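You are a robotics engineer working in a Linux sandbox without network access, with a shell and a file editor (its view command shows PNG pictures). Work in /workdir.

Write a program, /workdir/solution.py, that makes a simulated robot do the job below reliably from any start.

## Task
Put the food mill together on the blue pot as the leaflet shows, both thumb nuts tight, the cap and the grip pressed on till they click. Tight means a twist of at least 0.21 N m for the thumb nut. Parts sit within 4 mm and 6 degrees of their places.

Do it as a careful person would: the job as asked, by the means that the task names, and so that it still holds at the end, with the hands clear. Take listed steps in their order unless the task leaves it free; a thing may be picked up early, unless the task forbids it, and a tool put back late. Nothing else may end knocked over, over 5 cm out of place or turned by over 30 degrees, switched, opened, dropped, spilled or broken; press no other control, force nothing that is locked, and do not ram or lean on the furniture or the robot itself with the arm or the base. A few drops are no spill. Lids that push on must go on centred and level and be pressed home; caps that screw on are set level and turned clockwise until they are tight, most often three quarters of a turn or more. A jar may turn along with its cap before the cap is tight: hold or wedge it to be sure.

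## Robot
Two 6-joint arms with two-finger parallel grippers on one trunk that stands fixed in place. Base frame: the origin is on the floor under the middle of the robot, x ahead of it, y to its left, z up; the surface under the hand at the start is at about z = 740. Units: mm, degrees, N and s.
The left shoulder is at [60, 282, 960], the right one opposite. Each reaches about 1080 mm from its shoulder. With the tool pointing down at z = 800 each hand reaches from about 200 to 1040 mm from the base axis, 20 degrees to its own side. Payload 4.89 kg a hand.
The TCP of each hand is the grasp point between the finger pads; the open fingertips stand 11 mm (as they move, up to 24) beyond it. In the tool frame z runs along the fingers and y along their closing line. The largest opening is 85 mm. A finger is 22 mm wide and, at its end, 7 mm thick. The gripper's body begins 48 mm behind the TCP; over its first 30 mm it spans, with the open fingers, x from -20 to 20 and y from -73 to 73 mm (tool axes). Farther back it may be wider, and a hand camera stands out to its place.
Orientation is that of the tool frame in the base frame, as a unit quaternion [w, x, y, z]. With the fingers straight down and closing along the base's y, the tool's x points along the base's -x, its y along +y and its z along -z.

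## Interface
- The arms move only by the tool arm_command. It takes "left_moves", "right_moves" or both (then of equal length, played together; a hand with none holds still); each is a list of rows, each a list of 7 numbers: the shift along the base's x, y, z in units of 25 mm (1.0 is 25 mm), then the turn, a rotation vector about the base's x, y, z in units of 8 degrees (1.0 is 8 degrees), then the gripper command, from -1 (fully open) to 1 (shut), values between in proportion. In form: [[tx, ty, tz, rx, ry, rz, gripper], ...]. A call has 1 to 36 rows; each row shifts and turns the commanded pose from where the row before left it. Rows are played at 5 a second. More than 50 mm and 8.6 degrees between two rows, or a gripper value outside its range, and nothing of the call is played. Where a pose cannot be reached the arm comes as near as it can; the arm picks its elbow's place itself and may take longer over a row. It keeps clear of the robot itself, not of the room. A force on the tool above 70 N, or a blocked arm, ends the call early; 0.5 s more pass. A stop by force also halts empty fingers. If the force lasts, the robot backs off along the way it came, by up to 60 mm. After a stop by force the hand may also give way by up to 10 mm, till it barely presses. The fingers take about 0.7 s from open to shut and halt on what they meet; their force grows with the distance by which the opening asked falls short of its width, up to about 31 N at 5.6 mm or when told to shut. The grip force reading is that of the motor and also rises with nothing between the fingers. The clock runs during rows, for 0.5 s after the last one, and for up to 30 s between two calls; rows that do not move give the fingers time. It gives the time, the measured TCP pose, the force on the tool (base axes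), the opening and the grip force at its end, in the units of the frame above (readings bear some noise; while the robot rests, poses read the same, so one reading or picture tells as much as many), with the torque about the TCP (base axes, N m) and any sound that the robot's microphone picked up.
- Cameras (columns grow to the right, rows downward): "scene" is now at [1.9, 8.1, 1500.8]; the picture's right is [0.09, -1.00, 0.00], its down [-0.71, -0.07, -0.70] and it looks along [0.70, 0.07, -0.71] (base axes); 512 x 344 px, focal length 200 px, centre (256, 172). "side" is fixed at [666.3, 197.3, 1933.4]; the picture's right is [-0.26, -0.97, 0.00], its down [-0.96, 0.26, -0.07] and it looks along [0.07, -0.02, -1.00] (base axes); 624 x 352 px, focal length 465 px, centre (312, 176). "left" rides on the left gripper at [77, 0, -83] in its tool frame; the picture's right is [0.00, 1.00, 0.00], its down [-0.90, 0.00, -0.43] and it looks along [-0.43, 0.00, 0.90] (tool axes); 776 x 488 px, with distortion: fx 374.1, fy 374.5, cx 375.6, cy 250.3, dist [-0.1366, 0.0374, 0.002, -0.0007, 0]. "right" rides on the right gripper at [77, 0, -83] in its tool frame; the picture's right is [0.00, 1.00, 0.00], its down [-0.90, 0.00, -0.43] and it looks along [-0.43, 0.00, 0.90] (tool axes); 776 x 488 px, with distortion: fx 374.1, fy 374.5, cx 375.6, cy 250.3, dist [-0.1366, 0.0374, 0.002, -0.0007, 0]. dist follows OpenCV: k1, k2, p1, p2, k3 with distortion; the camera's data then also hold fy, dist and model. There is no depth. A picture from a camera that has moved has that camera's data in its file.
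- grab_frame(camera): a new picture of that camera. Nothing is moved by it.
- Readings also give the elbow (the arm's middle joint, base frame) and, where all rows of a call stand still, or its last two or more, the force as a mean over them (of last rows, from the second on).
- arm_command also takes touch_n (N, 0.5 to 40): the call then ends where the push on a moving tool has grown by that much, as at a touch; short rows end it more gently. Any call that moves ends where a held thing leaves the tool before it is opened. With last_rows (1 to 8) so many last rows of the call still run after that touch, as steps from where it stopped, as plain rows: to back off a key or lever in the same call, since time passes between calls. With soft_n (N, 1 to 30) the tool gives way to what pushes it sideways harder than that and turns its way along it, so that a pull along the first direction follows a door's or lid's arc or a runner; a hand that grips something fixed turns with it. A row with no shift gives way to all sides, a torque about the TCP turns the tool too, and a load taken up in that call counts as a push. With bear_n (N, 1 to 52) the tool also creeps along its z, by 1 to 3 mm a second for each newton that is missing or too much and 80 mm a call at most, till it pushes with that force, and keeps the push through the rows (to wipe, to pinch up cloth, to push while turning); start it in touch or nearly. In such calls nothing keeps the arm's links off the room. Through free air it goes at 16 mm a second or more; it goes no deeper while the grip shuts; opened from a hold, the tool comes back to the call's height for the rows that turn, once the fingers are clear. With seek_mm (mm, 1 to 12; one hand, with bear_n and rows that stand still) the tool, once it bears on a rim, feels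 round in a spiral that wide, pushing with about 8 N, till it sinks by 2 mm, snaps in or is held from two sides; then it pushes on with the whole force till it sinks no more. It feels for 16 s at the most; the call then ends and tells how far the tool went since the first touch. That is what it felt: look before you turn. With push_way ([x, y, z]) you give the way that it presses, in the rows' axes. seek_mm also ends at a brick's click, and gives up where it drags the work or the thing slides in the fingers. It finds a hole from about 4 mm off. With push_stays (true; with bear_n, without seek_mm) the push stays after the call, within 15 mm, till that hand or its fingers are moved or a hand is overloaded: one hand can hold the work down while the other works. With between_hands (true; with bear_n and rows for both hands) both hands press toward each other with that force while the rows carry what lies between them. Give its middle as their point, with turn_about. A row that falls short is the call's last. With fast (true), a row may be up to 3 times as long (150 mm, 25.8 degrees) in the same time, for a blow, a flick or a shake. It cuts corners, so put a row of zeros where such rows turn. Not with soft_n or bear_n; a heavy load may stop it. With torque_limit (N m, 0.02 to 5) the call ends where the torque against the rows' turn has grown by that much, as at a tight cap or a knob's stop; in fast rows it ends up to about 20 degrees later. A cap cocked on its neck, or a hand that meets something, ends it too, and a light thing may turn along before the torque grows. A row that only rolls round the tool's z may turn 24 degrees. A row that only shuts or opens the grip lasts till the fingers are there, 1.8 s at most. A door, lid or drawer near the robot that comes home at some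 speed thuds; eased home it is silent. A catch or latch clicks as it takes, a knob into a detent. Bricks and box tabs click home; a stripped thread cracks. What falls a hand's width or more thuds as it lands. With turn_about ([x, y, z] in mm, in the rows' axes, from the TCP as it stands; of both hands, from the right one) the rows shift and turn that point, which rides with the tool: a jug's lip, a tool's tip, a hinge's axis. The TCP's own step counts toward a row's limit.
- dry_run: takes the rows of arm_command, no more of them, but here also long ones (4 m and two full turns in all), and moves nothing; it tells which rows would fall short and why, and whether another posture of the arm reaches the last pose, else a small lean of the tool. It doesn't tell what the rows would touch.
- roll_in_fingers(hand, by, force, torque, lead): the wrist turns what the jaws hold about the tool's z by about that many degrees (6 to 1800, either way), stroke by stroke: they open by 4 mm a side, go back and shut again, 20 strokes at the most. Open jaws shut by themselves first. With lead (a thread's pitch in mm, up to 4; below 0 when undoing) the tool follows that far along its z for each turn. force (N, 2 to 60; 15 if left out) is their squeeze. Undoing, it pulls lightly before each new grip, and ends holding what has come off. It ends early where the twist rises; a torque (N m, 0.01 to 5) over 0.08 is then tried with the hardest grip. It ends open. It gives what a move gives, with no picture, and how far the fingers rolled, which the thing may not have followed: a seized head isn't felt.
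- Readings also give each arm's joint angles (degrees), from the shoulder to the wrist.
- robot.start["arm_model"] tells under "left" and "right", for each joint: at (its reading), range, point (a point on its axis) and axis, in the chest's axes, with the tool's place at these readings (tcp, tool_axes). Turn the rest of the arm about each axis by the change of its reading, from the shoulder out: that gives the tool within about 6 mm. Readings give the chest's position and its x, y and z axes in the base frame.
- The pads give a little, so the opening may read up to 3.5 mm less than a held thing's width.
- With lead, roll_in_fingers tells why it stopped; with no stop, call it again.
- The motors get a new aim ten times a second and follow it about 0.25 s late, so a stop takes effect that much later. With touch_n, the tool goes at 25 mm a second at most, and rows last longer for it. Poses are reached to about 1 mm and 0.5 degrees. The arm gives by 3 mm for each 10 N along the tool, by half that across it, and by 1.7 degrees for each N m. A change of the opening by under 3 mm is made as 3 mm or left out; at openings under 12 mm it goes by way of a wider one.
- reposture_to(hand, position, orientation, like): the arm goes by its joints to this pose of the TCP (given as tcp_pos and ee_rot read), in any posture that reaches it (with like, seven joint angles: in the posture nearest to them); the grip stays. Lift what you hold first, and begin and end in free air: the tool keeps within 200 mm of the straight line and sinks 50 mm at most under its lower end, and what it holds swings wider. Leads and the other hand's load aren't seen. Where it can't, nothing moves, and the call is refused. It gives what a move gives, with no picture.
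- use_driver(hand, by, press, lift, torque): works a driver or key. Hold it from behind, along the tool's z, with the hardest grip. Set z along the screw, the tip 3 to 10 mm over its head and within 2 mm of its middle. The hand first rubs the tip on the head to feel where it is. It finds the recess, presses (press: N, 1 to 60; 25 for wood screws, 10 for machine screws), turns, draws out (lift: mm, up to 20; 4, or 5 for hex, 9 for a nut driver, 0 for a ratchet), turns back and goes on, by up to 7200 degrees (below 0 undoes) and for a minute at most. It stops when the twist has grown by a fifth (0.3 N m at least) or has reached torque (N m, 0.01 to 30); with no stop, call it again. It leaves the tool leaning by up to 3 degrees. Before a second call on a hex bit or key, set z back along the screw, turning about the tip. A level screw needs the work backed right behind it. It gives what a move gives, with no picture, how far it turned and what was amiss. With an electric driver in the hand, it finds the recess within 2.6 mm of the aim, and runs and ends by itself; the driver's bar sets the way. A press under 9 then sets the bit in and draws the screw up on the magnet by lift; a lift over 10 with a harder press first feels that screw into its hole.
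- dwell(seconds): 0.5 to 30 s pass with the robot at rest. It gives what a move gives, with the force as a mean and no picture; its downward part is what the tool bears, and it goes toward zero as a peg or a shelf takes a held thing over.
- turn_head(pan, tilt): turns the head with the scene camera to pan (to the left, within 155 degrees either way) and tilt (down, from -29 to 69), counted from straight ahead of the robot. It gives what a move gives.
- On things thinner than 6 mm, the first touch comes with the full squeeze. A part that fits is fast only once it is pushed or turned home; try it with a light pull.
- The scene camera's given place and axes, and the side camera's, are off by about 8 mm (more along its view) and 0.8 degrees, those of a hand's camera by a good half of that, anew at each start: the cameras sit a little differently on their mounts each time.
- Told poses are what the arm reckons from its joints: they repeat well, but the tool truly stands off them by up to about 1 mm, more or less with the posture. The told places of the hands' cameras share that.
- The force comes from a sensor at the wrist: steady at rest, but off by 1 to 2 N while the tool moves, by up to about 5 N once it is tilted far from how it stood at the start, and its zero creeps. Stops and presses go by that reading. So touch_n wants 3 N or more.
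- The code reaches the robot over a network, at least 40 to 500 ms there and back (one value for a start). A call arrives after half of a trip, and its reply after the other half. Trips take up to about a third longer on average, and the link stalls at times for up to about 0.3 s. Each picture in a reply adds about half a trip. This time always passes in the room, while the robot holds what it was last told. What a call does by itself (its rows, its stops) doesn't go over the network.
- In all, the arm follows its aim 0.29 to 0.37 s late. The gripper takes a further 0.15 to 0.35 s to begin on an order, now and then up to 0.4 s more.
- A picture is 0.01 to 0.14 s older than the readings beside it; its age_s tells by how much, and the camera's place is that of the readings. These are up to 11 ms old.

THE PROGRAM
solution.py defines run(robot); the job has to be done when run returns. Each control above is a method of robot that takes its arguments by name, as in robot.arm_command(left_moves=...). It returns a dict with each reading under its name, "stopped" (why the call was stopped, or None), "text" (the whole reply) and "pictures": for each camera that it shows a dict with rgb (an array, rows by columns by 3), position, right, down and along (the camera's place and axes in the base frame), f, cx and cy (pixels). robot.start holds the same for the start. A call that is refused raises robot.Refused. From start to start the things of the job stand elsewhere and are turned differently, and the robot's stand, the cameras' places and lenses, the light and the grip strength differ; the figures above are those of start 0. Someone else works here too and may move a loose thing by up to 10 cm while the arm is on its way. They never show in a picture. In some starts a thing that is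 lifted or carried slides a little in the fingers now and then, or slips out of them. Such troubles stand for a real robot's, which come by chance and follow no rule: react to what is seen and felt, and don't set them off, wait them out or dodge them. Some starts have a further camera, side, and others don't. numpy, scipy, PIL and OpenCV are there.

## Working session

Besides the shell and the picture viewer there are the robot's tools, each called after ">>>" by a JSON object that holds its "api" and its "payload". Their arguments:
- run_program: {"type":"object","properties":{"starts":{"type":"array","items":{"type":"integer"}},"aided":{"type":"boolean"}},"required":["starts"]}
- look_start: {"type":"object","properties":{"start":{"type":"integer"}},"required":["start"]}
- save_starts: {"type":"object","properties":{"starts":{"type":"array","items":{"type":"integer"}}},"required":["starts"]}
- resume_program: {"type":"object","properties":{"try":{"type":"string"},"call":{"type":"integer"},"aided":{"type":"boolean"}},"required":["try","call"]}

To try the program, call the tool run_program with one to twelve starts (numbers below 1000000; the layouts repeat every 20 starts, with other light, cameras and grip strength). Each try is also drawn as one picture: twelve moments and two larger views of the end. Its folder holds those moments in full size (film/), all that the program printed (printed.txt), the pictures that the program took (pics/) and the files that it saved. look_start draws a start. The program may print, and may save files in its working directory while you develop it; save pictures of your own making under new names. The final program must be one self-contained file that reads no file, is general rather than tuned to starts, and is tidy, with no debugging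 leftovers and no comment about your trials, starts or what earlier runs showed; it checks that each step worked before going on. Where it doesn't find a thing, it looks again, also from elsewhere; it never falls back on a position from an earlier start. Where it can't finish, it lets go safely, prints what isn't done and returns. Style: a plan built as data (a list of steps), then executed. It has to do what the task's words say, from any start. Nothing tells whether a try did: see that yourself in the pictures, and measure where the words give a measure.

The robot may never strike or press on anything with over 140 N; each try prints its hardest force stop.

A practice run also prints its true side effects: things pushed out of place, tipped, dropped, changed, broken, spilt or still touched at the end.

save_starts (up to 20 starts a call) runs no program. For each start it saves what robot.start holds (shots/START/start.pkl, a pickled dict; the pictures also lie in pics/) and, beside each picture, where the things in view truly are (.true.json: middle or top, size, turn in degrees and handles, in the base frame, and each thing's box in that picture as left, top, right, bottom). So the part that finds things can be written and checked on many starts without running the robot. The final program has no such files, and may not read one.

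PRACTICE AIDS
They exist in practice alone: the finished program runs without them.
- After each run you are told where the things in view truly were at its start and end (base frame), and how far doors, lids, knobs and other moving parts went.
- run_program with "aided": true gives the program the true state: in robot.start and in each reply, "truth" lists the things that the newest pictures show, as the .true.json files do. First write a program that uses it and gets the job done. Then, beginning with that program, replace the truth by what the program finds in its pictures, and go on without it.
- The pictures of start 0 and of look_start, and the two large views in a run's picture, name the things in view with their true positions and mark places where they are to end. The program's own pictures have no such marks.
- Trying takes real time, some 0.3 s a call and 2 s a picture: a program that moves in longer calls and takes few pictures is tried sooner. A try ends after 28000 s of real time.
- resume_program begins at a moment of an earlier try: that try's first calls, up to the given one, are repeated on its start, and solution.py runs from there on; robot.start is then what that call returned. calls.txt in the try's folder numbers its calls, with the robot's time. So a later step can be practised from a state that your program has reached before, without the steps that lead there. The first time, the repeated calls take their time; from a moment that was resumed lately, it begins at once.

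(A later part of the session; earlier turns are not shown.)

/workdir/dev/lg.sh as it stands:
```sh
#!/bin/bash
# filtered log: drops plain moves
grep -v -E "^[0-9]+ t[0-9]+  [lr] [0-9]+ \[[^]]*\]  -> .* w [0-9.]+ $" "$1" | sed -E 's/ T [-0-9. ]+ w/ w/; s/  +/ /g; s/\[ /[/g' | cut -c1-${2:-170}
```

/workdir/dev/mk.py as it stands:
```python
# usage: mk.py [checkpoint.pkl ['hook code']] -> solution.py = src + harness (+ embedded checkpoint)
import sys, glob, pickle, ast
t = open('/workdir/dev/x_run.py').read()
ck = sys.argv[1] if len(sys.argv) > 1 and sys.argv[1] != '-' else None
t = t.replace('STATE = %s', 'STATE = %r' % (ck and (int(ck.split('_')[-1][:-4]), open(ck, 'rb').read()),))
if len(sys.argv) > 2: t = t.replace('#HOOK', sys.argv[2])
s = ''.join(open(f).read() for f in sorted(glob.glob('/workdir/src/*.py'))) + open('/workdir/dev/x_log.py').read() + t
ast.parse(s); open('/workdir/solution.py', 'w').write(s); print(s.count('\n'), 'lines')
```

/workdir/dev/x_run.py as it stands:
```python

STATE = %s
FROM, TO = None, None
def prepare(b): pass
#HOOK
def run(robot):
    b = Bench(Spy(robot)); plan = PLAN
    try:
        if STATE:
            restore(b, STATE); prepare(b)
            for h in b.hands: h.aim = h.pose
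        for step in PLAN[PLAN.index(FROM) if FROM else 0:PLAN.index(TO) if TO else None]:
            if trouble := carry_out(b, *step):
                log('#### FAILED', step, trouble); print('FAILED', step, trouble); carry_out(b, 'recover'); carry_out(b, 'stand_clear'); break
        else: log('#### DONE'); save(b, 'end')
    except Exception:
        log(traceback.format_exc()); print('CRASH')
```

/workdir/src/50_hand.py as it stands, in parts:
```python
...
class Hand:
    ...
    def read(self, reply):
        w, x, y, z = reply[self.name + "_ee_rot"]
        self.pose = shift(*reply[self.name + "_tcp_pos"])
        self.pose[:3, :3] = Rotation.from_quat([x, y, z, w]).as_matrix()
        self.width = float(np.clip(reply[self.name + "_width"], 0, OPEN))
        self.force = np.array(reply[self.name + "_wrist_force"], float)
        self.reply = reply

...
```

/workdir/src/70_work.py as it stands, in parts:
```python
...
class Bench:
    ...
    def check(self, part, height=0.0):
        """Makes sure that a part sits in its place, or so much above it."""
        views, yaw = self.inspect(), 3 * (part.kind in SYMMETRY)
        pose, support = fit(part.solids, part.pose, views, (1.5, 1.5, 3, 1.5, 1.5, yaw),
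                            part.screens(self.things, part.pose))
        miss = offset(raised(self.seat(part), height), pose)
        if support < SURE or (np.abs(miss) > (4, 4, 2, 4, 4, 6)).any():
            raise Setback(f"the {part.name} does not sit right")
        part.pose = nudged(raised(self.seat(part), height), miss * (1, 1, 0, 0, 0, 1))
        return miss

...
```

>>> {"api": "resume_program", "payload": {"try": "013_start0", "call": 253, "aided": true}}

```text
start 0: the program ran to its end; ended at 1062 s after 80 calls; force stops 0; side effects: fm crank on the floor; picture: runs/014_start0/film.png
truly, at the start (base frame, mm): blue enamel pot middle [799.0, 226.0, 783.0], turned -90.0 degrees; food mill bowl middle [873.0, 611.0, 790.0], turned 29.0 degrees; sieve disc middle [830.0, -1.0, 751.0], turned -82.0 degrees; spiral sweeper middle [827.0, -183.0, 798.0], turned -63.0 degrees; coil spring middle [574.0, 88.0, 754.0], turned 18.0 degrees; white collar middle [653.0, 494.0, 746.0], turned -92.0 degrees; cross bar middle [692.0, -80.0, 748.0], turned -82.0 degrees; red crank middle [592.0, -15.0, 758.0], turned 146.0 degrees; thumb nut middle [611.0, 275.0, 748.0], turned 115.0 degrees; thumb nut middle [628.0, 337.0, 748.0], turned -24.0 degrees; wooden grip middle [576.0, -175.0, 755.0], turned 13.0 degrees; red cap middle [558.0, -102.0, 749.0], turned -36.0 degrees
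truly, at the end (base frame, mm): blue enamel pot middle [800.0, 224.0, 783.0], turned -91.0 degrees; food mill bowl middle [757.0, 227.0, 840.0], turned -94.0 degrees; sieve disc middle [802.0, 224.0, 804.0], turned -49.0 degrees; spiral sweeper middle [803.0, 224.0, 854.0], turned -93.0 degrees; coil spring middle [803.0, 225.0, 843.0], turned 44.0 degrees; white collar middle [802.0, 224.0, 863.0], turned -122.0 degrees; cross bar middle [803.0, 224.0, 877.0], turned -94.0 degrees; red crank middle [38.0, 392.0, 18.0], turned 60.0 degrees; thumb nut middle [811.0, 333.0, 888.0], turned 133.0 degrees; thumb nut middle [794.0, 114.0, 888.0], turned -77.0 degrees; wooden grip middle [576.0, -169.0, 754.0], turned 81.0 degrees; red cap middle [558.0, -102.0, 749.0], turned -36.0 degrees
FAILED ('press', 'cap') the cap does not sit right
```

```bash
cd /workdir; python3 - <<'E'
import re
s=open('src/70_work.py').read()
s=s.replace("(np.abs(miss) > (4, 4, 2, 4, 4, 6)).any()","(np.abs(miss) > (4, 4, 2.5, 6, 6, 6)).any()")
open('src/70_work.py','w').write(s)
E
python3 dev/mk.py -
```

```text
1729 lines
```

>>> {"api": "run_program", "payload": {"starts": [1001,1002,1003,1004,1005,1006,1007,1008], "aided": true}}

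```text
start 1001: the program ran to its end; ended at 226 s after 93 calls; force stops 0; side effects: none; picture: runs/015_start1001/film.png
truly, at the start (base frame, mm): blue enamel pot middle [808.0, 198.0, 783.0], turned -88.0 degrees; food mill bowl middle [856.0, 571.0, 790.0], turned -172.0 degrees; sieve disc middle [882.0, -73.0, 751.0], turned -142.0 degrees; spiral sweeper middle [865.0, -239.0, 798.0], turned -102.0 degrees; coil spring middle [650.0, 100.0, 754.0], turned -107.0 degrees; white collar middle [596.0, 252.0, 746.0], turned 76.0 degrees; cross bar middle [646.0, -203.0, 748.0], turned -177.0 degrees; red crank middle [602.0, 13.0, 758.0], turned -123.0 degrees; thumb nut middle [690.0, 370.0, 748.0], turned -89.0 degrees; thumb nut middle [664.0, 305.0, 748.0], turned -157.0 degrees; wooden grip middle [547.0, -80.0, 755.0], turned -154.0 degrees; red cap middle [678.0, -4.0, 749.0], turned -143.0 degrees
truly, at the end (base frame, mm): blue enamel pot middle [808.0, 198.0, 783.0], turned -88.0 degrees; food mill bowl middle [762.0, 197.0, 840.0], turned -87.0 degrees; sieve disc middle [807.0, 199.0, 804.0], turned -52.0 degrees; spiral sweeper middle [782.0, -70.0, 798.0], turned 4.0 degrees; coil spring middle [650.0, 100.0, 754.0], turned -107.0 degrees; white collar middle [596.0, 252.0, 746.0], turned 76.0 degrees; cross bar middle [646.0, -203.0, 748.0], turned -177.0 degrees; red crank middle [602.0, 13.0, 758.0], turned -123.0 degrees; thumb nut middle [690.0, 370.0, 748.0], turned -89.0 degrees; thumb nut middle [664.0, 305.0, 748.0], turned -157.0 degrees; wooden grip middle [547.0, -80.0, 755.0], turned -154.0 degrees; red cap middle [678.0, -4.0, 749.0], turned -143.0 degrees; leaflet middle [1098.0, -60.0, 873.0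], turned -91.0 degrees
FAILED ('place', 'sweeper') no clear way

start 1002: the program ran to its end; ended at 854 s after 258 calls; force stops 0; side effects: none; picture: runs/015_start1002/film.png
truly, at the start (base frame, mm): blue enamel pot middle [796.0, 226.0, 783.0], turned -93.0 degrees; food mill bowl middle [849.0, 577.0, 790.0], turned -172.0 degrees; sieve disc middle [901.0, 3.0, 752.0], turned -77.0 degrees; spiral sweeper middle [845.0, -186.0, 798.0], turned 152.0 degrees; coil spring middle [594.0, 436.0, 754.0], turned 138.0 degrees; white collar middle [624.0, 236.0, 746.0], turned -173.0 degrees; cross bar middle [704.0, -50.0, 748.0], turned 83.0 degrees; red crank middle [582.0, -23.0, 758.0], turned -98.0 degrees; thumb nut middle [649.0, 362.0, 748.0], turned 88.0 degrees; thumb nut middle [629.0, 76.0, 748.0], turned -18.0 degrees; wooden grip middle [664.0, -244.0, 754.0], turned -50.0 degrees; red cap middle [636.0, -36.0, 749.0], turned -39.0 degrees
truly, at the end (base frame, mm): blue enamel pot middle [796.0, 226.0, 783.0], turned -93.0 degrees; food mill bowl middle [754.0, 225.0, 840.0], turned -92.0 degrees; sieve disc middle [799.0, 223.0, 804.0], turned 89.0 degrees; spiral sweeper middle [799.0, 224.0, 854.0], turned -91.0 degrees; coil spring middle [619.0, 529.0, 754.0], turned 128.0 degrees; white collar middle [574.0, 311.0, 746.0], turned -142.0 degrees; cross bar middle [704.0, -50.0, 748.0], turned 83.0 degrees; red crank middle [582.0, -23.0, 758.0], turned -98.0 degrees; thumb nut middle [649.0, 362.0, 748.0], turned 88.0 degrees; thumb nut middle [629.0, 76.0, 748.0], turned -18.0 degrees; wooden grip middle [664.0, -244.0, 754.0], turned -50.0 degrees; red cap middle [636.0, -36.0, 749.0], turned -39.0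 degrees
FAILED ('place', 'spring') the fingers missed the spring

start 1003: the program ran to its end; ended at 563 s after 241 calls; force stops 0; side effects: none; picture: runs/015_start1003/film.png
truly, at the start (base frame, mm): blue enamel pot middle [822.0, 210.0, 783.0], turned -93.0 degrees; food mill bowl middle [758.0, 574.0, 790.0], turned 178.0 degrees; sieve disc middle [861.0, -57.0, 752.0], turned -94.0 degrees; spiral sweeper middle [835.0, -268.0, 798.0], turned -139.0 degrees; coil spring middle [609.0, 338.0, 754.0], turned 91.0 degrees; white collar middle [578.0, 147.0, 746.0], turned 108.0 degrees; cross bar middle [705.0, -100.0, 748.0], turned -90.0 degrees; red crank middle [644.0, 165.0, 758.0], turned 109.0 degrees; thumb nut middle [687.0, 320.0, 748.0], turned 27.0 degrees; thumb nut middle [629.0, 267.0, 748.0], turned -38.0 degrees; wooden grip middle [614.0, -132.0, 754.0], turned 164.0 degrees; red cap middle [654.0, -13.0, 749.0], turned 131.0 degrees
truly, at the end (base frame, mm): blue enamel pot middle [822.0, 210.0, 783.0], turned -92.0 degrees; food mill bowl middle [778.0, 204.0, 840.0], turned -81.0 degrees; sieve disc middle [861.0, -57.0, 752.0], turned -94.0 degrees; spiral sweeper middle [835.0, -268.0, 798.0], turned -139.0 degrees; coil spring middle [609.0, 338.0, 754.0], turned 91.0 degrees; white collar middle [578.0, 147.0, 746.0], turned 108.0 degrees; cross bar middle [705.0, -100.0, 748.0], turned -90.0 degrees; red crank middle [651.0, 87.0, 758.0], turned -150.0 degrees; thumb nut middle [687.0, 320.0, 748.0], turned 27.0 degrees; thumb nut middle [578.0, 266.0, 748.0], turned -37.0 degrees; wooden grip middle [614.0, -132.0, 754.0], turned 164.0 degrees; red cap middle [654.0, -13.0, 749.0], turned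 131.0 degrees
FAILED ('place', 'bowl') the bowl is nowhere to be seen

start 1004: the program ran to its end; ended at 1636 s after 520 calls; force stops 0; side effects: fm crank on the floor; picture: runs/015_start1004/film.png
truly, at the start (base frame, mm): blue enamel pot middle [888.0, 183.0, 783.0], turned 86.0 degrees; food mill bowl middle [778.0, 556.0, 790.0], turned 129.0 degrees; sieve disc middle [908.0, -54.0, 751.0], turned -2.0 degrees; spiral sweeper middle [893.0, -197.0, 798.0], turned -97.0 degrees; coil spring middle [735.0, 175.0, 754.0], turned 170.0 degrees; white collar middle [635.0, 158.0, 746.0], turned 180.0 degrees; cross bar middle [694.0, -180.0, 748.0], turned -63.0 degrees; red crank middle [691.0, 54.0, 758.0], turned 87.0 degrees; thumb nut middle [741.0, 260.0, 748.0], turned 81.0 degrees; thumb nut middle [580.0, -64.0, 748.0], turned -8.0 degrees; wooden grip middle [891.0, -370.0, 755.0], turned -66.0 degrees; red cap middle [623.0, 18.0, 749.0], turned 85.0 degrees
truly, at the end (base frame, mm): blue enamel pot middle [886.0, 188.0, 783.0], turned 81.0 degrees; food mill bowl middle [842.0, 201.0, 840.0], turned -110.0 degrees; sieve disc middle [885.0, 187.0, 804.0], turned -39.0 degrees; spiral sweeper middle [885.0, 186.0, 854.0], turned -109.0 degrees; coil spring middle [884.0, 186.0, 843.0], turned -116.0 degrees; white collar middle [884.0, 186.0, 863.0], turned -168.0 degrees; cross bar middle [885.0, 185.0, 877.0], turned 70.0 degrees; red crank middle [627.0, 87.0, 18.0], turned -108.0 degrees; thumb nut middle [921.0, 290.0, 888.0], turned 13.0 degrees; thumb nut middle [848.0, 82.0, 888.0], turned -15.0 degrees; wooden grip middle [891.0, -370.0, 755.0], turned -66.0 degrees; red cap middle [623.0, 18.0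, 749.0], turned 85.0 degrees
FAILED ('place', 'crank') the crank is nowhere to be seen

start 1005: the program ran to its end; ended at 1579 s after 503 calls; force stops 0; side effects: none; picture: runs/015_start1005/film.png
truly, at the start (base frame, mm): blue enamel pot middle [850.0, 256.0, 783.0], turned -95.0 degrees; food mill bowl middle [942.0, 645.0, 790.0], turned -126.0 degrees; sieve disc middle [872.0, 11.0, 751.0], turned 18.0 degrees; spiral sweeper middle [889.0, -250.0, 798.0], turned 99.0 degrees; coil spring middle [639.0, 215.0, 754.0], turned -175.0 degrees; white collar middle [709.0, 349.0, 746.0], turned 10.0 degrees; cross bar middle [750.0, -37.0, 748.0], turned -88.0 degrees; red crank middle [657.0, -32.0, 758.0], turned 169.0 degrees; thumb nut middle [653.0, 478.0, 748.0], turned 150.0 degrees; thumb nut middle [658.0, 146.0, 748.0], turned 42.0 degrees; wooden grip middle [606.0, 87.0, 754.0], turned 171.0 degrees; red cap middle [707.0, -214.0, 749.0], turned -108.0 degrees
truly, at the end (base frame, mm): blue enamel pot middle [850.0, 255.0, 783.0], turned -94.0 degrees; food mill bowl middle [803.0, 251.0, 840.0], turned -86.0 degrees; sieve disc middle [849.0, 255.0, 804.0], turned -150.0 degrees; spiral sweeper middle [849.0, 254.0, 854.0], turned -81.0 degrees; coil spring middle [849.0, 256.0, 843.0], turned -148.0 degrees; white collar middle [849.0, 255.0, 863.0], turned -16.0 degrees; cross bar middle [849.0, 254.0, 877.0], turned -86.0 degrees; red crank middle [854.0, 219.0, 901.0], turned -81.0 degrees; thumb nut middle [857.0, 145.0, 888.0], turned 76.0 degrees; thumb nut middle [840.0, 364.0, 888.0], turned 53.0 degrees; wooden grip middle [860.0, 183.0, 913.0], turned -145.0 degrees; red cap middle [849.0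, 254.0, 912.0], turned -75.0 degrees
FAILED ('press', 'grip') the grip does not sit right

start 1006: the program ran to its end; ended at 710 s after 273 calls; force stops 0; side effects: none; picture: runs/015_start1006/film.png
truly, at the start (base frame, mm): blue enamel pot middle [867.0, 147.0, 783.0], turned -78.0 degrees; food mill bowl middle [940.0, 512.0, 790.0], turned -174.0 degrees; sieve disc middle [904.0, -154.0, 751.0], turned 61.0 degrees; spiral sweeper middle [923.0, -344.0, 798.0], turned 35.0 degrees; coil spring middle [718.0, 100.0, 754.0], turned -50.0 degrees; white collar middle [704.0, -3.0, 746.0], turned -94.0 degrees; cross bar middle [774.0, -157.0, 748.0], turned -88.0 degrees; red crank middle [682.0, -114.0, 758.0], turned -9.0 degrees; thumb nut middle [648.0, 134.0, 748.0], turned -83.0 degrees; thumb nut middle [630.0, 68.0, 748.0], turned 98.0 degrees; wooden grip middle [737.0, -324.0, 754.0], turned -118.0 degrees; red cap middle [622.0, 348.0, 749.0], turned -47.0 degrees
truly, at the end (base frame, mm): blue enamel pot middle [846.0, 149.0, 783.0], turned -83.0 degrees; food mill bowl middle [801.0, 142.0, 840.0], turned -78.0 degrees; sieve disc middle [904.0, -154.0, 751.0], turned 61.0 degrees; spiral sweeper middle [923.0, -344.0, 798.0], turned 35.0 degrees; coil spring middle [686.0, 240.0, 754.0], turned -52.0 degrees; white collar middle [704.0, -3.0, 746.0], turned -94.0 degrees; cross bar middle [774.0, -157.0, 748.0], turned -88.0 degrees; red crank middle [682.0, -114.0, 758.0], turned -9.0 degrees; thumb nut middle [622.0, 209.0, 748.0], turned -23.0 degrees; thumb nut middle [630.0, 68.0, 748.0], turned 98.0 degrees; wooden grip middle [737.0, -324.0, 754.0], turned -118.0 degrees; red cap middle [622.0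, 348.0, 749.0], turned -47.0 degrees
FAILED ('place', 'bowl') the bowl is nowhere to be seen

start 1007: the program ran to its end; ended at 893 s after 271 calls; force stops 0; side effects: none; picture: runs/015_start1007/film.png
truly, at the start (base frame, mm): blue enamel pot middle [791.0, 257.0, 783.0], turned -90.0 degrees; food mill bowl middle [893.0, 602.0, 790.0], turned -41.0 degrees; sieve disc middle [807.0, 39.0, 752.0], turned -93.0 degrees; spiral sweeper middle [814.0, -201.0, 798.0], turned 11.0 degrees; coil spring middle [666.0, 290.0, 754.0], turned 180.0 degrees; white collar middle [641.0, 346.0, 746.0], turned 15.0 degrees; cross bar middle [686.0, -48.0, 748.0], turned -101.0 degrees; red crank middle [593.0, -136.0, 758.0], turned 90.0 degrees; thumb nut middle [604.0, 257.0, 748.0], turned 101.0 degrees; thumb nut middle [588.0, -33.0, 748.0], turned 157.0 degrees; wooden grip middle [645.0, 143.0, 754.0], turned -166.0 degrees; red cap middle [781.0, -100.0, 749.0], turned 16.0 degrees
truly, at the end (base frame, mm): blue enamel pot middle [787.0, 254.0, 783.0], turned -90.0 degrees; food mill bowl middle [740.0, 251.0, 840.0], turned -90.0 degrees; sieve disc middle [785.0, 250.0, 804.0], turned -15.0 degrees; spiral sweeper middle [784.0, 250.0, 854.0], turned -87.0 degrees; coil spring middle [672.0, 411.0, 754.0], turned -159.0 degrees; white collar middle [641.0, 346.0, 746.0], turned 15.0 degrees; cross bar middle [686.0, -48.0, 748.0], turned -101.0 degrees; red crank middle [593.0, -136.0, 758.0], turned 90.0 degrees; thumb nut middle [554.0, 181.0, 748.0], turned 101.0 degrees; thumb nut middle [588.0, -33.0, 748.0], turned 157.0 degrees; wooden grip middle [645.0, 143.0, 754.0], turned -166.0 degrees; red cap middle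 [781.0, -100.0, 749.0], turned 16.0 degrees
FAILED ('place', 'spring') the spring does not go on

start 1008: the program ran to its end; ended at 1134 s after 369 calls; force stops 0; side effects: none; picture: runs/015_start1008/film.png
truly, at the start (base frame, mm): blue enamel pot middle [908.0, 145.0, 783.0], turned -91.0 degrees; food mill bowl middle [913.0, 504.0, 790.0], turned 55.0 degrees; sieve disc middle [1003.0, -77.0, 752.0], turned -90.0 degrees; spiral sweeper middle [976.0, -234.0, 798.0], turned 65.0 degrees; coil spring middle [700.0, 159.0, 754.0], turned -97.0 degrees; white collar middle [777.0, 184.0, 746.0], turned 125.0 degrees; cross bar middle [737.0, -95.0, 748.0], turned -80.0 degrees; red crank middle [660.0, 86.0, 758.0], turned 92.0 degrees; thumb nut middle [736.0, 251.0, 748.0], turned -117.0 degrees; thumb nut middle [655.0, -109.0, 748.0], turned -2.0 degrees; wooden grip middle [758.0, 63.0, 754.0], turned -109.0 degrees; red cap middle [832.0, -146.0, 749.0], turned 51.0 degrees
truly, at the end (base frame, mm): blue enamel pot middle [885.0, 158.0, 783.0], turned -103.0 degrees; food mill bowl middle [839.0, 165.0, 840.0], turned -103.0 degrees; sieve disc middle [883.0, 154.0, 804.0], turned 8.0 degrees; spiral sweeper middle [883.0, 154.0, 854.0], turned -104.0 degrees; coil spring middle [666.0, 280.0, 754.0], turned -113.0 degrees; white collar middle [827.0, 332.0, 746.0], turned 125.0 degrees; cross bar middle [737.0, -95.0, 748.0], turned -80.0 degrees; red crank middle [660.0, 86.0, 758.0], turned 92.0 degrees; thumb nut middle [760.0, 274.0, 748.0], turned -113.0 degrees; thumb nut middle [655.0, -109.0, 748.0], turned -2.0 degrees; wooden grip middle [725.0, 84.0, 763.0], turned 152.0 degrees; red cap middle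 [832.0, -146.0, 749.0], turned 51.0 degrees
FAILED ('place', 'spring') the spring does not go on
```

```bash
cd /workdir; for s in 1001 1002 1003 1004 1005 1006 1007 1008; do echo "#### $s"; grep -E "SETBACK|MOVED|FAILED|REFUSED|heard|left the tool|limit" runs/015_start$s/log.txt | sed -E 's/ T [-0-9. ]+ w/ w/; s/  +/ /g' | cut -c1-150 | uniq | head -24; done
```

```text
#### 1001
 MOVED sweeper [ 865. -239. 798.] [ 866. -294. 798.] t 0
== SETBACK in take : the sweeper is not where it was
93 t226 l 25 [ 17 272 75] -> [ 773.5 -65.4 1005. ] F [ 0.3 -0.2 -0.2] w 0.0 heard: thud|row 5: the held thing left the tool
== SETBACK in place : the sweeper slipped out of the fingers
== SETBACK in look_for : no clear way
#### FAILED ('place', 'sweeper') no clear way
#### 1002
 MOVED collar [624. 236. 746.] [574. 311. 746.] t 0
== SETBACK in lower : the spring does not go on
== SETBACK in take : the fingers missed the spring
#### FAILED ('place', 'spring') the fingers missed the spring
#### 1003
 MOVED nut [629. 267. 748.] [578. 266. 748.] t 0
 MOVED crank [644. 165. 758.] [651. 87. 758.] t 0
== SETBACK in check : the bowl does not sit right
== SETBACK in line_up : the bowl is not in its place
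== SETBACK in look_for : the bowl is nowhere to be seen
#### FAILED ('place', 'bowl') the bowl is nowhere to be seen
#### 1004
 MOVED disc [908. -54. 751.] [809. -53. 752.] t 0
 MOVED spring [735. 175. 754.] [710. 149. 754.] t 0
 MOVED nut [580. -64. 748.] [742. 309. 748.] t 0
== SETBACK in take : the sweeper is not where it was
== SETBACK in lower : the spring does not go on
307 t1052 l 27 [194 166 119] -> [695.9 23.6 960.3] F [ 0.6 0.3 -1.3] w 0.0 row 6: the held thing left the tool
== SETBACK in place : the crank slipped out of the fingers
308 t1054 l 3 [0 0 0] -> [696.1 23.6 960.3] F [ 0.6 0.3 -1.2] w 17.9 heard: thud, thud
== SETBACK in look_for : the crank is nowhere to be seen
#### FAILED ('place', 'crank') the crank is nowhere to be seen
#### 1005
 MOVED disc [872. 11. 751.] [846. 13. 752.] t 0
36 t92 l 5 [-21 -11 66] -> [870.4 563.5 885.5] F [-0.2 0.1 0.9] w 0.0 row 5: the held thing left the tool
== SETBACK in place : the bowl slipped out of the fingers
== SETBACK in take : the sweeper is not where it was
== SETBACK in lower : the spring does not go on
388 t1353 l 8 [0 0 0] bear_n=20 -> [849. 254.9 943. ] F [-1.6 0.1 20.4] w 0.0 heard: snap
427 t1432 l 8 [0 0 0] bear_n=10 -> [857.3 184.7 959.5] F [ 0.9 -1. 9.5] w 0.0 heard: pop
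429 t1437 l 8 [0 0 0] bear_n=30 -> [857.8 184.8 958.1] F [-0.5 -0.3 29.8] w 0.0 heard: snap
== SETBACK in check : the grip does not sit right
#### FAILED ('press', 'grip') the grip does not sit right
#### 1006
== SETBACK in take : the fingers missed the spring
== SETBACK in take : the spring is not where it was
 MOVED spring [684. 139. 754.] [686. 240. 754.] t 0
 MOVED nut [630. 68. 748.] [622. 209. 748.] t 0
== SETBACK in check : the bowl does not sit right
== SETBACK in line_up : the bowl is not in its place
== SETBACK in look_for : the bowl is nowhere to be seen
#### FAILED ('place', 'bowl') the bowl is nowhere to be seen
#### 1007
 MOVED spring [666. 290. 754.] [689. 415. 754.] t 0
 MOVED nut [588. -33. 748.] [554. 181. 748.] t 0
== SETBACK in lower : the spring does not go on
#### FAILED ('place', 'spring') the spring does not go on
#### 1008
 MOVED disc [1003. -77. 752.] [704. 371. 752.] t 0
 MOVED collar [777. 184. 746.] [827. 332. 746.] t 0
 MOVED nut [ 655. -109. 748.] [760. 274. 748.] t 0
61 t159 r 11 [ 0 0 -53] touch_n=5 -> [792.5 -25.7 846.5] F [ 1. 0.3 -0.9] w 0.0 row 1: the held thing left the tool
== SETBACK in set_down : the grip slipped out of the fingers
77 t202 l 8 [ 8 18 -10] -> [735.7 90.4 837.2] F [-0.4 -0.2 -0.4] w 0.0 row 7: the held thing left the tool
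== SETBACK in set_down : the grip slipped out of the fingers
93 t240 r 16 [-46 56 31] -> [720.8 79.2 848.7] F [ 0.9 0.6 -1. ] w 0.0 row 15: the held thing left the tool
== SETBACK in set_down : the grip slipped out of the fingers
 MOVED grip [725. 83. 754.] [725. 84. 763.] t 0
== SETBACK in lower : the spring does not go on
#### FAILED ('place', 'spring') the spring does not go on
```

```bash
cd /workdir; f=runs/015_start1005/log.txt; n=$(grep -n "== press cap" $f | head -1 | cut -d: -f1); tail -n +$n $f > /tmp/t.txt; dev/lg.sh /tmp/t.txt 150 | head -95
```

```text
== press cap 
385 t1346 l 3 [0 0 -14] touch_n=5 -> [848.6 254.4 950. ] F [0.7 -0.4 0.3] w 0.0 
386 t1348 l 8 [0 0 -12] touch_n=4 -> [848.5 255. 944.7] F [0.8 -0.6 1.5] w 0.0 row 7: TOUCH
387 t1351 l 8 [0 0 0] bear_n=10 -> [848.8 255. 944.4] F [0.3 -0.3 9.6] w 0.0 
388 t1353 l 8 [0 0 0] bear_n=20 -> [849. 254.9 943. ] F [-1.6 0.1 20.4] w 0.0 heard: snap
389 t1356 l 8 [0 0 0] bear_n=30 -> [849.1 254.8 942.9] F [-2.6 0.5 30.7] w 0.0 
390 t1358 l 8 [0 0 0] bear_n=40 -> [849. 254.7 942.8] F [-3.5 1.2 40.6] w 0.0 
391 t1360 l 8 [0 0 0] bear_n=50 -> [849. 254.7 942.7] F [-5.4 1.9 49.5] w 0.0 
== check cap 
394 look left cap[849.0, 254.0, 911.0] y-76.0 t0
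396 look left cap[849.0, 254.0, 911.0] y-76.0 t0
 fit pot (849.6 257.8 740.2 y-94.0 l0.0) moved [0.3 0. 0. 0. 0. 0.1] sup 0.77
 fit bowl (848.3 255.3 788.2 y-85.5 l0.0) moved [0.1 0.2 0.1 0. 0. 0.1] sup 0.88
 fit cap (849.5 254.9 899.8 y-83.0 l0.5) moved [0.2 0.1 -0.4 -0. 0.3 -0. ] sup 0.79
== check -> [0.2 0.1 -0.4 -0. 0.3 -0. ]
== place grip 
== take grip tilt 45
398 look left grip[606.0, 87.0, 754.0] y171.0 t83
 fit grip (604.0 110.7 751.9 y-85.3 l83.7) moved [0.4 0.5 0. 0. 0. -0.2] sup 0.67
400 t1377 l 12 [-3 39 -39] touch_n=6 -> [608.3 65.6 767.6] F [2. -0.2 2.6] w 51.3 
== set_down 
404 t1387 l 11 [0 0 -53] touch_n=5 -> [619.3 110.7 794.6] F [0.3 0. 2.4] w 31.3 
405 t1390 l 8 [0 0 -12] touch_n=4 -> [619.4 110.6 786. ] F [0.7 -0.3 3.1] w 31.3 row 8: TOUCH
== take grip tilt 0
409 look left grip[630.0, 110.0, 763.0] y-154.0 t0
 fit grip (629.9 110.3 740.0 y-0.9 l0.0) moved [1.3 0.1 0. 0. 0. -0.9] sup 0.75
411 t1400 l 12 [0 -1 -55] touch_n=6 -> [629.5 109.5 789.8] F [0.8 -0.4 0.5] w 51.7 
== lower grip 
== line_up grip 
415 look left grip[858.0, 184.0, 963.0] y-146.0 t0
 fit grip (857.8 184.7 938.8 y-83.7 l0.8) moved [-0.1 -0.1 -0.5 0.1 0.4 -0. ] sup 0.84
 fit bowl (848.5 255.3 787.7 y-85.5 l0.0) moved [0.1 -0. -0.5 0. 0. -0. ] sup 0.83
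 fit crank (849.4 254.8 883.7 y-83.4 l0.3) moved [-0.5 -0.1 0. 0. 0.1 0.3] sup 0.92
== line_up -> (857.5 185.3 943.2 y171.6 l179.9)
416 t1410 l 3 [-1 1 -13] touch_n=8 -> [857.2 184.9 977.1] F [0.6 -0.8 0.5] w 31.3 
417 t1415 l 18 [0 0 -36] touch_n=5 -> [856.4 184.8 943.3] F [0.7 -0.5 1.8] w 31.3 row 18: TOUCH
== check grip 
421 look left grip[857.0, 185.0, 918.0] y-145.0 t1
423 look left grip[857.0, 185.0, 918.0] y-145.0 t1
 fit pot (849.2 257.7 740.2 y-94.2 l0.0) moved [-0.5 -0.1 0. 0. 0. -0.2] sup 0.70
 fit bowl (848.2 255.1 787.8 y-85.6 l0.0) moved [-0.3 -0.2 0.2 0. 0. -0.1] sup 0.89
 fit grip (856.9 185.3 893.9 y-83.4 l1.6) moved [-0.2 0.3 -0.4 1.5 0.2 -0. ] sup 0.79
== check -> [-0.2 0.3 -0.4 1.5 0.2 -0. ]
== press grip 
425 t1427 l 3 [0 0 -14] touch_n=5 -> [857.4 185.5 971. ] F [0.3 -0.5 0.6] w 0.0 
426 t1430 l 9 [0 0 -12] touch_n=4 -> [857.6 185. 961.2] F [0.6 -1.2 3.2] w 0.0 
427 t1432 l 8 [0 0 0] bear_n=10 -> [857.3 184.7 959.5] F [0.9 -1. 9.5] w 0.0 heard: pop
428 t1435 l 8 [0 0 0] bear_n=20 -> [857.5 184.7 959.1] F [0.8 -1.9 19.1] w 0.0 
429 t1437 l 8 [0 0 0] bear_n=30 -> [857.8 184.8 958.1] F [-0.5 -0.3 29.8] w 0.0 heard: snap
430 t1439 l 8 [0 0 0] bear_n=40 -> [858. 184.7 958.2] F [-1.8 -1.2 41.2] w 0.0 
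431 t1442 l 8 [0 0 0] bear_n=50 -> [858.3 184.4 958. ] F [-3.2 -1.1 49.3] w 0.0 
== check grip 
434 look left grip[858.0, 184.0, 913.0] y-145.0 t5
436 look left grip[858.0, 184.0, 913.0] y-145.0 t5
 fit pot (849.3 257.4 740.2 y-94.2 l0.0) moved [0.2 -0.3 0. 0. 0. -0. ] sup 0.76
 fit bowl (848.3 255.1 788.0 y-85.5 l0.0) moved [0.1 -0. 0.2 0. 0. 0.1] sup 0.89
 fit grip (858.3 184.4 889.1 y-83.3 l2.9) moved [0.9 -0.6 -4.3 2.9 -0.6 0. ] sup 0.74
== SETBACK in check : the grip does not sit right
== recover 
== press grip 
438 t1452 l 3 [0 0 -14] touch_n=5 -> [857.4 184.6 970.4] F [0.4 -0.5 0.6] w 0.0 
439 t1455 l 9 [0 0 -12] touch_n=4 -> [858.1 184.6 958.6] F [0.5 0. 0.9] w 0.0 
440 t1457 l 8 [0 0 0] bear_n=10 -> [858.4 184.4 958.3] F [0.8 0.5 10.2] w 0.0 
441 t1460 l 8 [0 0 0] bear_n=20 -> [858.4 184.2 958.1] F [0.6 0.9 20.9] w 0.0 
442 t1462 l 8 [0 0 0] bear_n=30 -> [858.6 184.1 958.1] F [0.3 -1.3 30. ] w 0.0 
443 t1464 l 8 [0 0 0] bear_n=40 -> [858.8 184.1 958. ] F [-1.1 -1. 39.4] w 0.0 
444 t1467 l 8 [0 0 0] bear_n=50 -> [859.1 183.9 957.9] F [-2.7 -0.5 49.3] w 0.0 
== check grip 
447 look left grip[858.0, 183.0, 913.0] y-145.0 t5
449 look left grip[858.0, 183.0, 913.0] y-145.0 t5
 fit pot (849.3 257.5 740.2 y-94.1 l0.0) moved [-0. 0.1 0. 0. 0. 0.1] sup 0.77
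 fit bowl (848.3 255.2 788.1 y-85.5 l0.0) moved [0. 0.1 0. 0. 0. 0. ] sup 0.90
 fit grip (858.4 183.9 889.7 y-83.3 l2.7) moved [1. -1.2 -3.7 2.6 -0.7 0. ] sup 0.70
== SETBACK in check : the grip does not sit right
== recover 
== press grip 
451 t1478 l 3 [0 0 -13] touch_n=5 -> [857. 184.6 970. ] F [0.4 -0.2 0.5] w 0.0 
452 t1480 l 8 [0 0 -12] touch_n=4 -> [857. 184.9 958.4] F [1. -0.3 2.2] w 0.0 
453 t1482 l 8 [0 0 0] bear_n=10 -> [857.5 184.8 958.1] F [1.1 -0.6 9.7] w 0.0 
454 t1485 l 8 [0 0 0] bear_n=20 -> [857.7 184.5 958.1] F [0.6 0. 20.1] w 0.0 
455 t1487 l 8 [0 0 0] bear_n=30 -> [857.7 184.4 958.1] F [0.5 -1.7 30.2] w 0.0 
456 t1490 l 8 [0 0 0] bear_n=40 -> [857.7 184.3 958. ] F [-0.3 -1.1 40.5] w 0.0 
457 t1492 l 8 [0 0 0] bear_n=50 -> [858. 184.2 957.9] F [-2. -0.8 50.4] w 0.0 
== check grip 
460 look left grip[859.0, 183.0, 913.0] y-145.0 t5
462 look left grip[859.0, 183.0, 913.0] y-145.0 t5
 fit pot (849.4 257.9 740.2 y-94.2 l0.0) moved [0.1 0.4 0. 0. 0. -0.1] sup 0.75
 fit bowl (848.5 255.3 787.9 y-85.5 l0.0) moved [0.2 0.1 -0.2 0. 0. -0. ] sup 0.89
 fit grip (858.9 184.6 889.2 y-83.3 l3.7) moved [1.3 -0.7 -4.1 3.7 -0.4 0. ] sup 0.73
== SETBACK in check : the grip does not sit right
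== recover 
== press grip 
464 t1503 l 3 [1 0 -14] touch_n=5 -> [857.5 185.2 970.4] F [0.7 -0.1 0.3] w 0.0 
465 t1505 l 8 [1 0 -12] touch_n=4 -> [858.5 185.5 958.5] F [1. -0.3 1.7] w 0.0 
466 t1508 l 8 [0 0 0] bear_n=10 -> [858.9 185.1 958.3] F [0.1 -0.3 9.5] w 0.0 
```

```bash
cd /workdir
sec() { f=runs/015_start$1/log.txt; n=$(grep -n "$2" $f | head -1 | cut -d: -f1); tail -n +$n $f > /tmp/t.txt; dev/lg.sh /tmp/t.txt 150 | head -$3; }; sec 1003 "== place bowl" 32; echo; sec 1006 "== place bowl" 20; echo; sec 1005 "== place bowl" 32
```

```text
== place bowl 
== take bowl tilt 0
 MOVED crank [644. 165. 758.] [651. 87. 758.] t 0
43 look left bowl[758.0, 574.0, 790.0] y178.0 t0
 fit bowl (755.7 528.7 740.0 y177.6 l0.0) moved [-0.5 0.1 0. 0. 0. 0. ] sup 0.87
45 t112 l 12 [-9 -18 -52] touch_n=6 -> [805. 612.5 820.3] F [0. 0.8 -0.2] w 23.9 
== lower bowl 
== line_up bowl 
49 look left bowl[779.0, 214.0, 894.0] y-88.0 t0
 fit bowl (824.9 215.4 842.2 y-94.5 l0.7) moved [2.4 6.4 -0.5 -0.2 0.1 -1.9] sup 0.57
 fit pot (823.6 210.9 740.1 y-92.8 l0.0) moved [1.4 0.6 0.1 0. 0. -0.4] sup 0.53
== line_up -> (736.2 251.2 868.9 y-119.0 l160.0)
50 t125 l 3 [-3 -8 -12] touch_n=8 -> [735. 251.4 911.2] F [-0.4 -1. -5.1] w 3.1 
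51 t131 l 23 [1 0 -45] touch_n=5 -> [737. 251.9 869.2] F [-0.4 -1. -3.6] w 3.1 row 23: TOUCH
== check bowl 
55 look left bowl[779.0, 208.0, 840.0] y-86.0 t0
57 look left bowl[779.0, 208.0, 840.0] y-86.0 t0
 fit pot (822.7 211.4 740.1 y-92.2 l0.0) moved [-0.9 0.5 0. 0. 0. 0.6] sup 0.54
 fit bowl (824.4 212.0 788.8 y-86.0 l0.0) moved [0.8 1.1 0.2 0. 0. 6.8] sup 0.67
 fit bowl (824.7 212.0 788.6 y-86.0 l0.3) moved [0.3 -0. -0.2 0.3 -0.1 0. ] sup 0.72
== SETBACK in check : the bowl does not sit right
== recover 
== place bowl 
== take bowl tilt 0
59 look left bowl[779.0, 208.0, 840.0] y-86.0 t0
 fit bowl (824.7 211.9 788.8 y-85.9 l0.0) moved [0.3 -0.1 0. 0. 0. 0.1] sup 0.79
61 t149 l 11 [8 17 -52] touch_n=6 -> [785.1 122.4 868.4] F [0.1 -1.6 1.5] w 24.4 
== lower bowl 
== line_up bowl 
65 look left bowl[774.0, 205.0, 891.0] y-82.0 t3
 fit bowl (821.4 210.8 842.8 y-92.6 l2.6) moved [-2.1 1.1 0.2 -0.8 -2.4 -0. ] sup 0.67
 fit bowl (826.8 215.0 788.6 y-92.3 l0.0) moved [3.7 3.7 0. 0. 0. -0.1] sup 0.26

== place bowl 
== take bowl tilt 0
75 look left bowl[940.0, 512.0, 790.0] y-174.0 t0
 fit bowl (945.5 468.3 740.0 y-174.1 l0.0) moved [0. 1.2 0. 0. 0. -0. ] sup 0.78
77 t197 l 11 [18 -7 -52] touch_n=6 -> [855.4 504.8 819.8] F [0.2 0.7 0.4] w 23.9 
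== lower bowl 
== line_up bowl 
81 look left bowl[797.0, 142.0, 893.0] y-79.0 t2
 fit bowl (843.4 152.2 843.5 y-84.9 l2.4) moved [-3.1 1. -0.2 -0.2 -2.5 -1.8] sup 0.74
 fit pot (845.5 149.7 739.9 y-82.9 l0.0) moved [-0.8 -0.6 -0.1 0. 0. -0.1] sup 0.46
== line_up -> (820.4 56.7 869.5 y160.8 l160.5)
82 t210 l 4 [9 -3 -12] touch_n=8 -> [820.5 55.5 911.8] F [0.2 -0.5 -4.4] w 2.9 
83 t216 l 23 [0 1 -45] touch_n=5 -> [821.3 57.1 869.3] F [-0.4 0.2 -2.3] w 2.9 row 23: TOUCH
== check bowl 
87 look left bowl[802.0, 140.0, 840.0] y-76.0 t0
89 look left bowl[802.0, 140.0, 840.0] y-76.0 t0
 fit pot (845.9 151.0 739.9 y-82.8 l0.0) moved [0.4 1.3 0. 0. 0. 0.1] sup 0.59
 fit bowl (846.2 150.9 787.9 y-76.5 l0.0) moved [0.7 1.2 -0.5 0. 0. 6.4] sup 0.83
 fit bowl (846.4 150.8 787.8 y-76.4 l0.3) moved [0.2 -0. -0.1 -0. -0.3 0.1] sup 0.83
== SETBACK in check : the bowl does not sit right

== place bowl 
== take bowl tilt 0
 MOVED disc [872. 11. 751.] [846. 13. 752.] t 0
32 look left bowl[942.0, 645.0, 790.0] y-126.0 t0
 fit bowl (978.2 618.7 740.0 y-125.3 l0.0) moved [0.3 1. 0. 0. 0. 1.2] sup 0.62
34 t88 l 12 [18 8 -53] touch_n=6 -> [891.9 575.3 819.6] F [-0.3 -0.3 1.7] w 24.1 
36 t92 l 5 [-21 -11 66] -> [870.4 563.5 885.5] F [-0.2 0.1 0.9] w 0.0 row 5: the held thing left the tool
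== SETBACK in place : the bowl slipped out of the fingers
== recover 
== place bowl 
== look_for bowl 
40 look left bowl[928.0, 637.0, 790.0] y-116.0 t0
42 look left bowl[928.0, 637.0, 790.0] y-116.0 t0
44 look left bowl[928.0, 637.0, 790.0] y-116.0 t0
 sightings 0.70(968.7 616.9 740.0 y-116.1 l0.0) 0.00(852.9 772.9 740.0 y11.7 l0.0) 0.00(1020.0 470.0 740.0 y153.8 l0.0)
== found {'bowl': '(968.7 616.9 740.0 y-116.1 l0.0)'} cpu 2
== take bowl tilt 0
46 look left bowl[928.0, 637.0, 790.0] y-116.0 t0
 fit bowl (968.9 617.1 740.0 y-116.0 l0.0) moved [0.2 0.2 0. 0. 0. 0.1] sup 0.64
48 t111 l 12 [12 -15 -52] touch_n=6 -> [911.8 695.9 819.3] F [-0.1 0.2 0.2] w 24.8 
== lower bowl 
== line_up bowl 
52 look left bowl[807.0, 263.0, 893.0] y-89.0 t0
 fit bowl (853.1 263.8 841.4 y-94.2 l0.3) moved [3.3 7.2 -0.5 0.2 -0.2 0.4] sup 0.64
 fit pot (847.8 259.1 740.2 y-93.8 l0.0) moved [-1.6 2. 0.2 0. 0. 0.8] sup 0.47
== line_up -> (762.6 303.9 869.2 y-122.2 l160.1)
53 t122 l 3 [-6 -5 -11] touch_n=8 -> [761. 304.1 912.1] F [0.5 -0.2 -3.3] w 3.1 
54 t128 l 23 [2 0 -46] touch_n=5 -> [763.3 304.1 868.5] F [-0.8 -0.1 -1.4] w 3.1 row 23: TOUCH
== check bowl 
58 look left bowl[804.0, 258.0, 840.0] y-89.0 t0
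60 look left bowl[804.0, 258.0, 840.0] y-89.0 t0
 fit pot (849.4 258.7 740.2 y-94.4 l0.0) moved [1.6 -0.4 0. 0. 0. -0.6] sup 0.50
```

```bash
cd /workdir; sec() { f=runs/015_start$1/log.txt; n=$(grep -n "$2" $f | head -1 | cut -d: -f1); tail -n +$n $f > /tmp/t.txt; dev/lg.sh /tmp/t.txt ${4:-150} | head -$3; }; sec 1007 "== place spring" 20 260; echo; sec 1005 "== place spring" 18 260; for s in 1002 1004 1005 1007 1008; do echo $s; grep -A2 "== line_up spring" runs/015_start$s/log.txt | grep -v "==\|--" | cut -c1-120| head -6; done; ls runs/015_start1007/pics | head -12
```

```text
== place spring 
== take spring tilt 0
106 look left spring[689.0, 415.0, 754.0] y-171.0 t0
 fit spring (688.7 414.0 740.0 y-0.3 l0.0) moved [-1.4 -0.5 0. 0. 0. -0.3] sup 0.72
108 t272 l 12 [0 -1 -56] touch_n=6 -> [689.5 414.5 770.7] F [-0.1 0.3 0.2] w 39.5 
== lower spring 
== line_up spring 
112 look left spring[790.0, 255.0, 940.0] y-170.0 t0
 fit spring (791.0 254.2 925.2 y-90.6 l1.8) moved [1.4 -0.1 -0.7 -0. -1.9 0. ] sup 0.79
 fit bowl (790.4 255.9 789.1 y-90.0 l0.0) moved [-0.2 0.3 0.4 0. 0. 0.1] sup 0.84
 fit sweeper (789.3 255.2 795.4 y-89.5 l0.0) moved [-0.1 0.1 0. -0. 0. 0.6] sup 0.91
== line_up -> (789.0 255.3 860.7 y-179.4 l178.1)
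113 t282 l 2 [-1 1 -7] touch_n=8 -> [789.5 256.2 950.1] F [-0.1 -0.1 0. ] w 19.6 
114 t290 l 36 [0 -1 -71] touch_n=5 -> [789.4 255.9 878.2] F [-0.1 0. 0.4] w 19.6 
115 t293 l 11 [0 0 -22] touch_n=5 -> [789.8 255.9 864.6] F [-0.7 0.1 0.7] w 19.6 row 10: TOUCH
116 t311 l 2 [0 0 0] bear_n=8 seek_mm=4 -> [790.5 256.1 864.7] F [-1.8 -1.3 9.4] w 18.8 the left tool went since the first touch: [0.7, 0.0, 0.1]
117 t312 l 5 [0 0 -8] touch_n=5 -> [790.9 255.8 864.9] F [-0.6 -0.2 1.2] w 18.8 row 4: TOUCH
118 t330 l 2 [0 0 0] bear_n=8 seek_mm=4 -> [791.2 256. 864.8] F [-1. -1.4 7.3] w 18.8 the left tool went since the first touch: [0.9, -0.1, 0.0]
119 t331 l 5 [0 0 -8] touch_n=5 -> [791.2 255.5 865. ] F [-0.5 -0.4 1.7] w 18.8 row 3: TOUCH
120 t349 l 2 [0 0 0] bear_n=8 seek_mm=4 -> [791. 255.7 864.8] F [-0.5 -0.8 7. ] w 18.8 the left tool went since the first touch: [0.3, -0.2, 0.0]

== place spring 
== take spring tilt 15
117 look right spring[639.0, 215.0, 754.0] y-175.0 t0
 fit spring (638.5 214.8 740.0 y0.2 l0.0) moved [0.4 -0.3 0. 0. 0. 0.3] sup 0.78
119 t273 r 11 [10 10 -52] touch_n=6 -> [635.8 212.1 769.7] F [0.1 0. -1.3] w 39.1 
== set_down 
123 t281 r 11 [0 0 -53] touch_n=5 -> [610.5 211.8 776.8] F [-0.1 0.6 -1.1] w 20.1 
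124 t283 r 8 [0 0 -12] touch_n=4 -> [610.7 211.9 769.8] F [-0.1 0.5 0.9] w 20.1 row 8: TOUCH
== take spring tilt 0
129 look left spring[614.0, 215.0, 754.0] y-175.0 t0
 fit spring (612.6 214.8 740.0 y-0.5 l0.0) moved [-0.5 -0.3 0. 0. 0. -0.5] sup 0.75
131 t299 l 12 [1 0 -55] touch_n=6 -> [613.5 214.4 771.3] F [0.3 0.2 0.7] w 38.8 
== lower spring 
== line_up spring 
135 look left spring[850.0, 260.0, 939.0] y-173.0 t0
 fit spring (851.8 260.8 923.2 y-88.9 l3.3) moved [1.3 -0. -2.2 0.1 -3.4 0. ] sup 0.78
 fit bowl (848.7 259.3 787.9 y-89.1 l0.0) moved [-0.1 -0. 0. 0. 0. -0.1] sup 0.79
 fit sweeper (848.7 260.9 794.2 y-89.2 l0.1) moved [0.1 0. -0. 0. 0.1 0. ] sup 0.91
1002
112 look left spring[797.0, 230.0, 940.0] y108.0 t0
    fit spring (797.4 230.3 924.1 y-89.3 l1.2) moved [ 1.2 -0.1 -0.8 -0.3 -1.3  0. ] sup 0.76
141 look left spring[796.0, 229.0, 939.0] y97.0 t1
    fit spring (796.1 229.4 924.2 y-89.7 l0.3) moved [ 0.5 -0.   0.  -0.3 -1.   0. ] sup 0.79
170 look left spring[799.0, 227.0, 940.0] y98.0 t0
    fit spring (799.5 227.8 924.5 y-89.9 l1.5) moved [ 1.1 -0.1 -0.8 -0.3 -1.5  0. ] sup 0.80
1004
146 look left spring[887.0, 189.0, 940.0] y-144.0 t0
    fit spring (888.6 188.2 925.2 y-104.5 l1.7) moved [ 0.3 -0.1 -0.8 -0.5 -1.5  0. ] sup 0.80
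175 look left spring[887.0, 186.0, 940.0] y-111.0 t0
    fit spring (890.6 186.1 924.5 y-104.7 l3.8) moved [ 3.9  0.  -1.7  0.  -3.5  0. ] sup 0.79
203 look left spring[887.0, 186.0, 936.0] y-111.0 t0
    fit spring (888.9 186.2 921.8 y-103.7 l1.8) moved [ 0.4 -0.1 -4.7 -0.5 -1.6  0. ] sup 0.82
1005
135 look left spring[850.0, 260.0, 939.0] y-173.0 t0
    fit spring (851.8 260.8 923.2 y-88.9 l3.3) moved [ 1.3 -0.  -2.2  0.1 -3.4  0. ] sup 0.78
164 look left spring[849.0, 261.0, 939.0] y-173.0 t0
    fit spring (849.3 261.2 924.0 y-89.4 l2.2) moved [ 1.2 -0.1 -0.1 -0.1 -2.1 -0. ] sup 0.82
193 look left spring[848.0, 255.0, 939.0] y-156.0 t1
    fit spring (848.4 254.9 924.1 y-89.6 l2.0) moved [ 1.3 -0.1 -1.1 -0.1 -2.2  0. ] sup 0.81
1007
112 look left spring[790.0, 255.0, 940.0] y-170.0 t0
    fit spring (791.0 254.2 925.2 y-90.6 l1.8) moved [ 1.4 -0.1 -0.7 -0.  -1.9  0. ] sup 0.79
141 look left spring[789.0, 255.0, 940.0] y-157.0 t0
    fit spring (789.8 254.3 926.6 y-89.6 l3.0) moved [ 2.1  0.3  0.5  0.2 -3.1  0. ] sup 0.73
170 look left spring[790.0, 253.0, 940.0] y-158.0 t0
    fit spring (792.5 252.6 925.5 y-90.6 l4.9) moved [ 3.7 -0.2 -0.8 -0.1 -5.2  0. ] sup 0.82
1008
212 look left spring[891.0, 157.0, 940.0] y-110.0 t0
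    fit spring (892.0 156.3 925.8 y-101.5 l1.8) moved [ 0.3 -0.   0.6 -0.3 -1.9  0. ] sup 0.75
241 look left spring[890.0, 158.0, 941.0] y-125.0 t0
    fit spring (892.2 156.9 925.6 y-102.0 l2.7) moved [ 2.2 -0.4 -0.4 -0.5 -2.6  0. ] sup 0.73
269 look left spring[889.0, 158.0, 940.0] y-125.0 t0
    fit spring (891.4 156.8 924.0 y-102.0 l2.3) moved [ 1.2 -0.3 -1.7 -0.5 -2.3  0. ] sup 0.80
000_left.json
000_left.png
000_right.json
000_right.png
000_scene.json
000_scene.png
000_side.json
000_side.png
003_left.json
003_left.png
006_left.json
006_left.png
```

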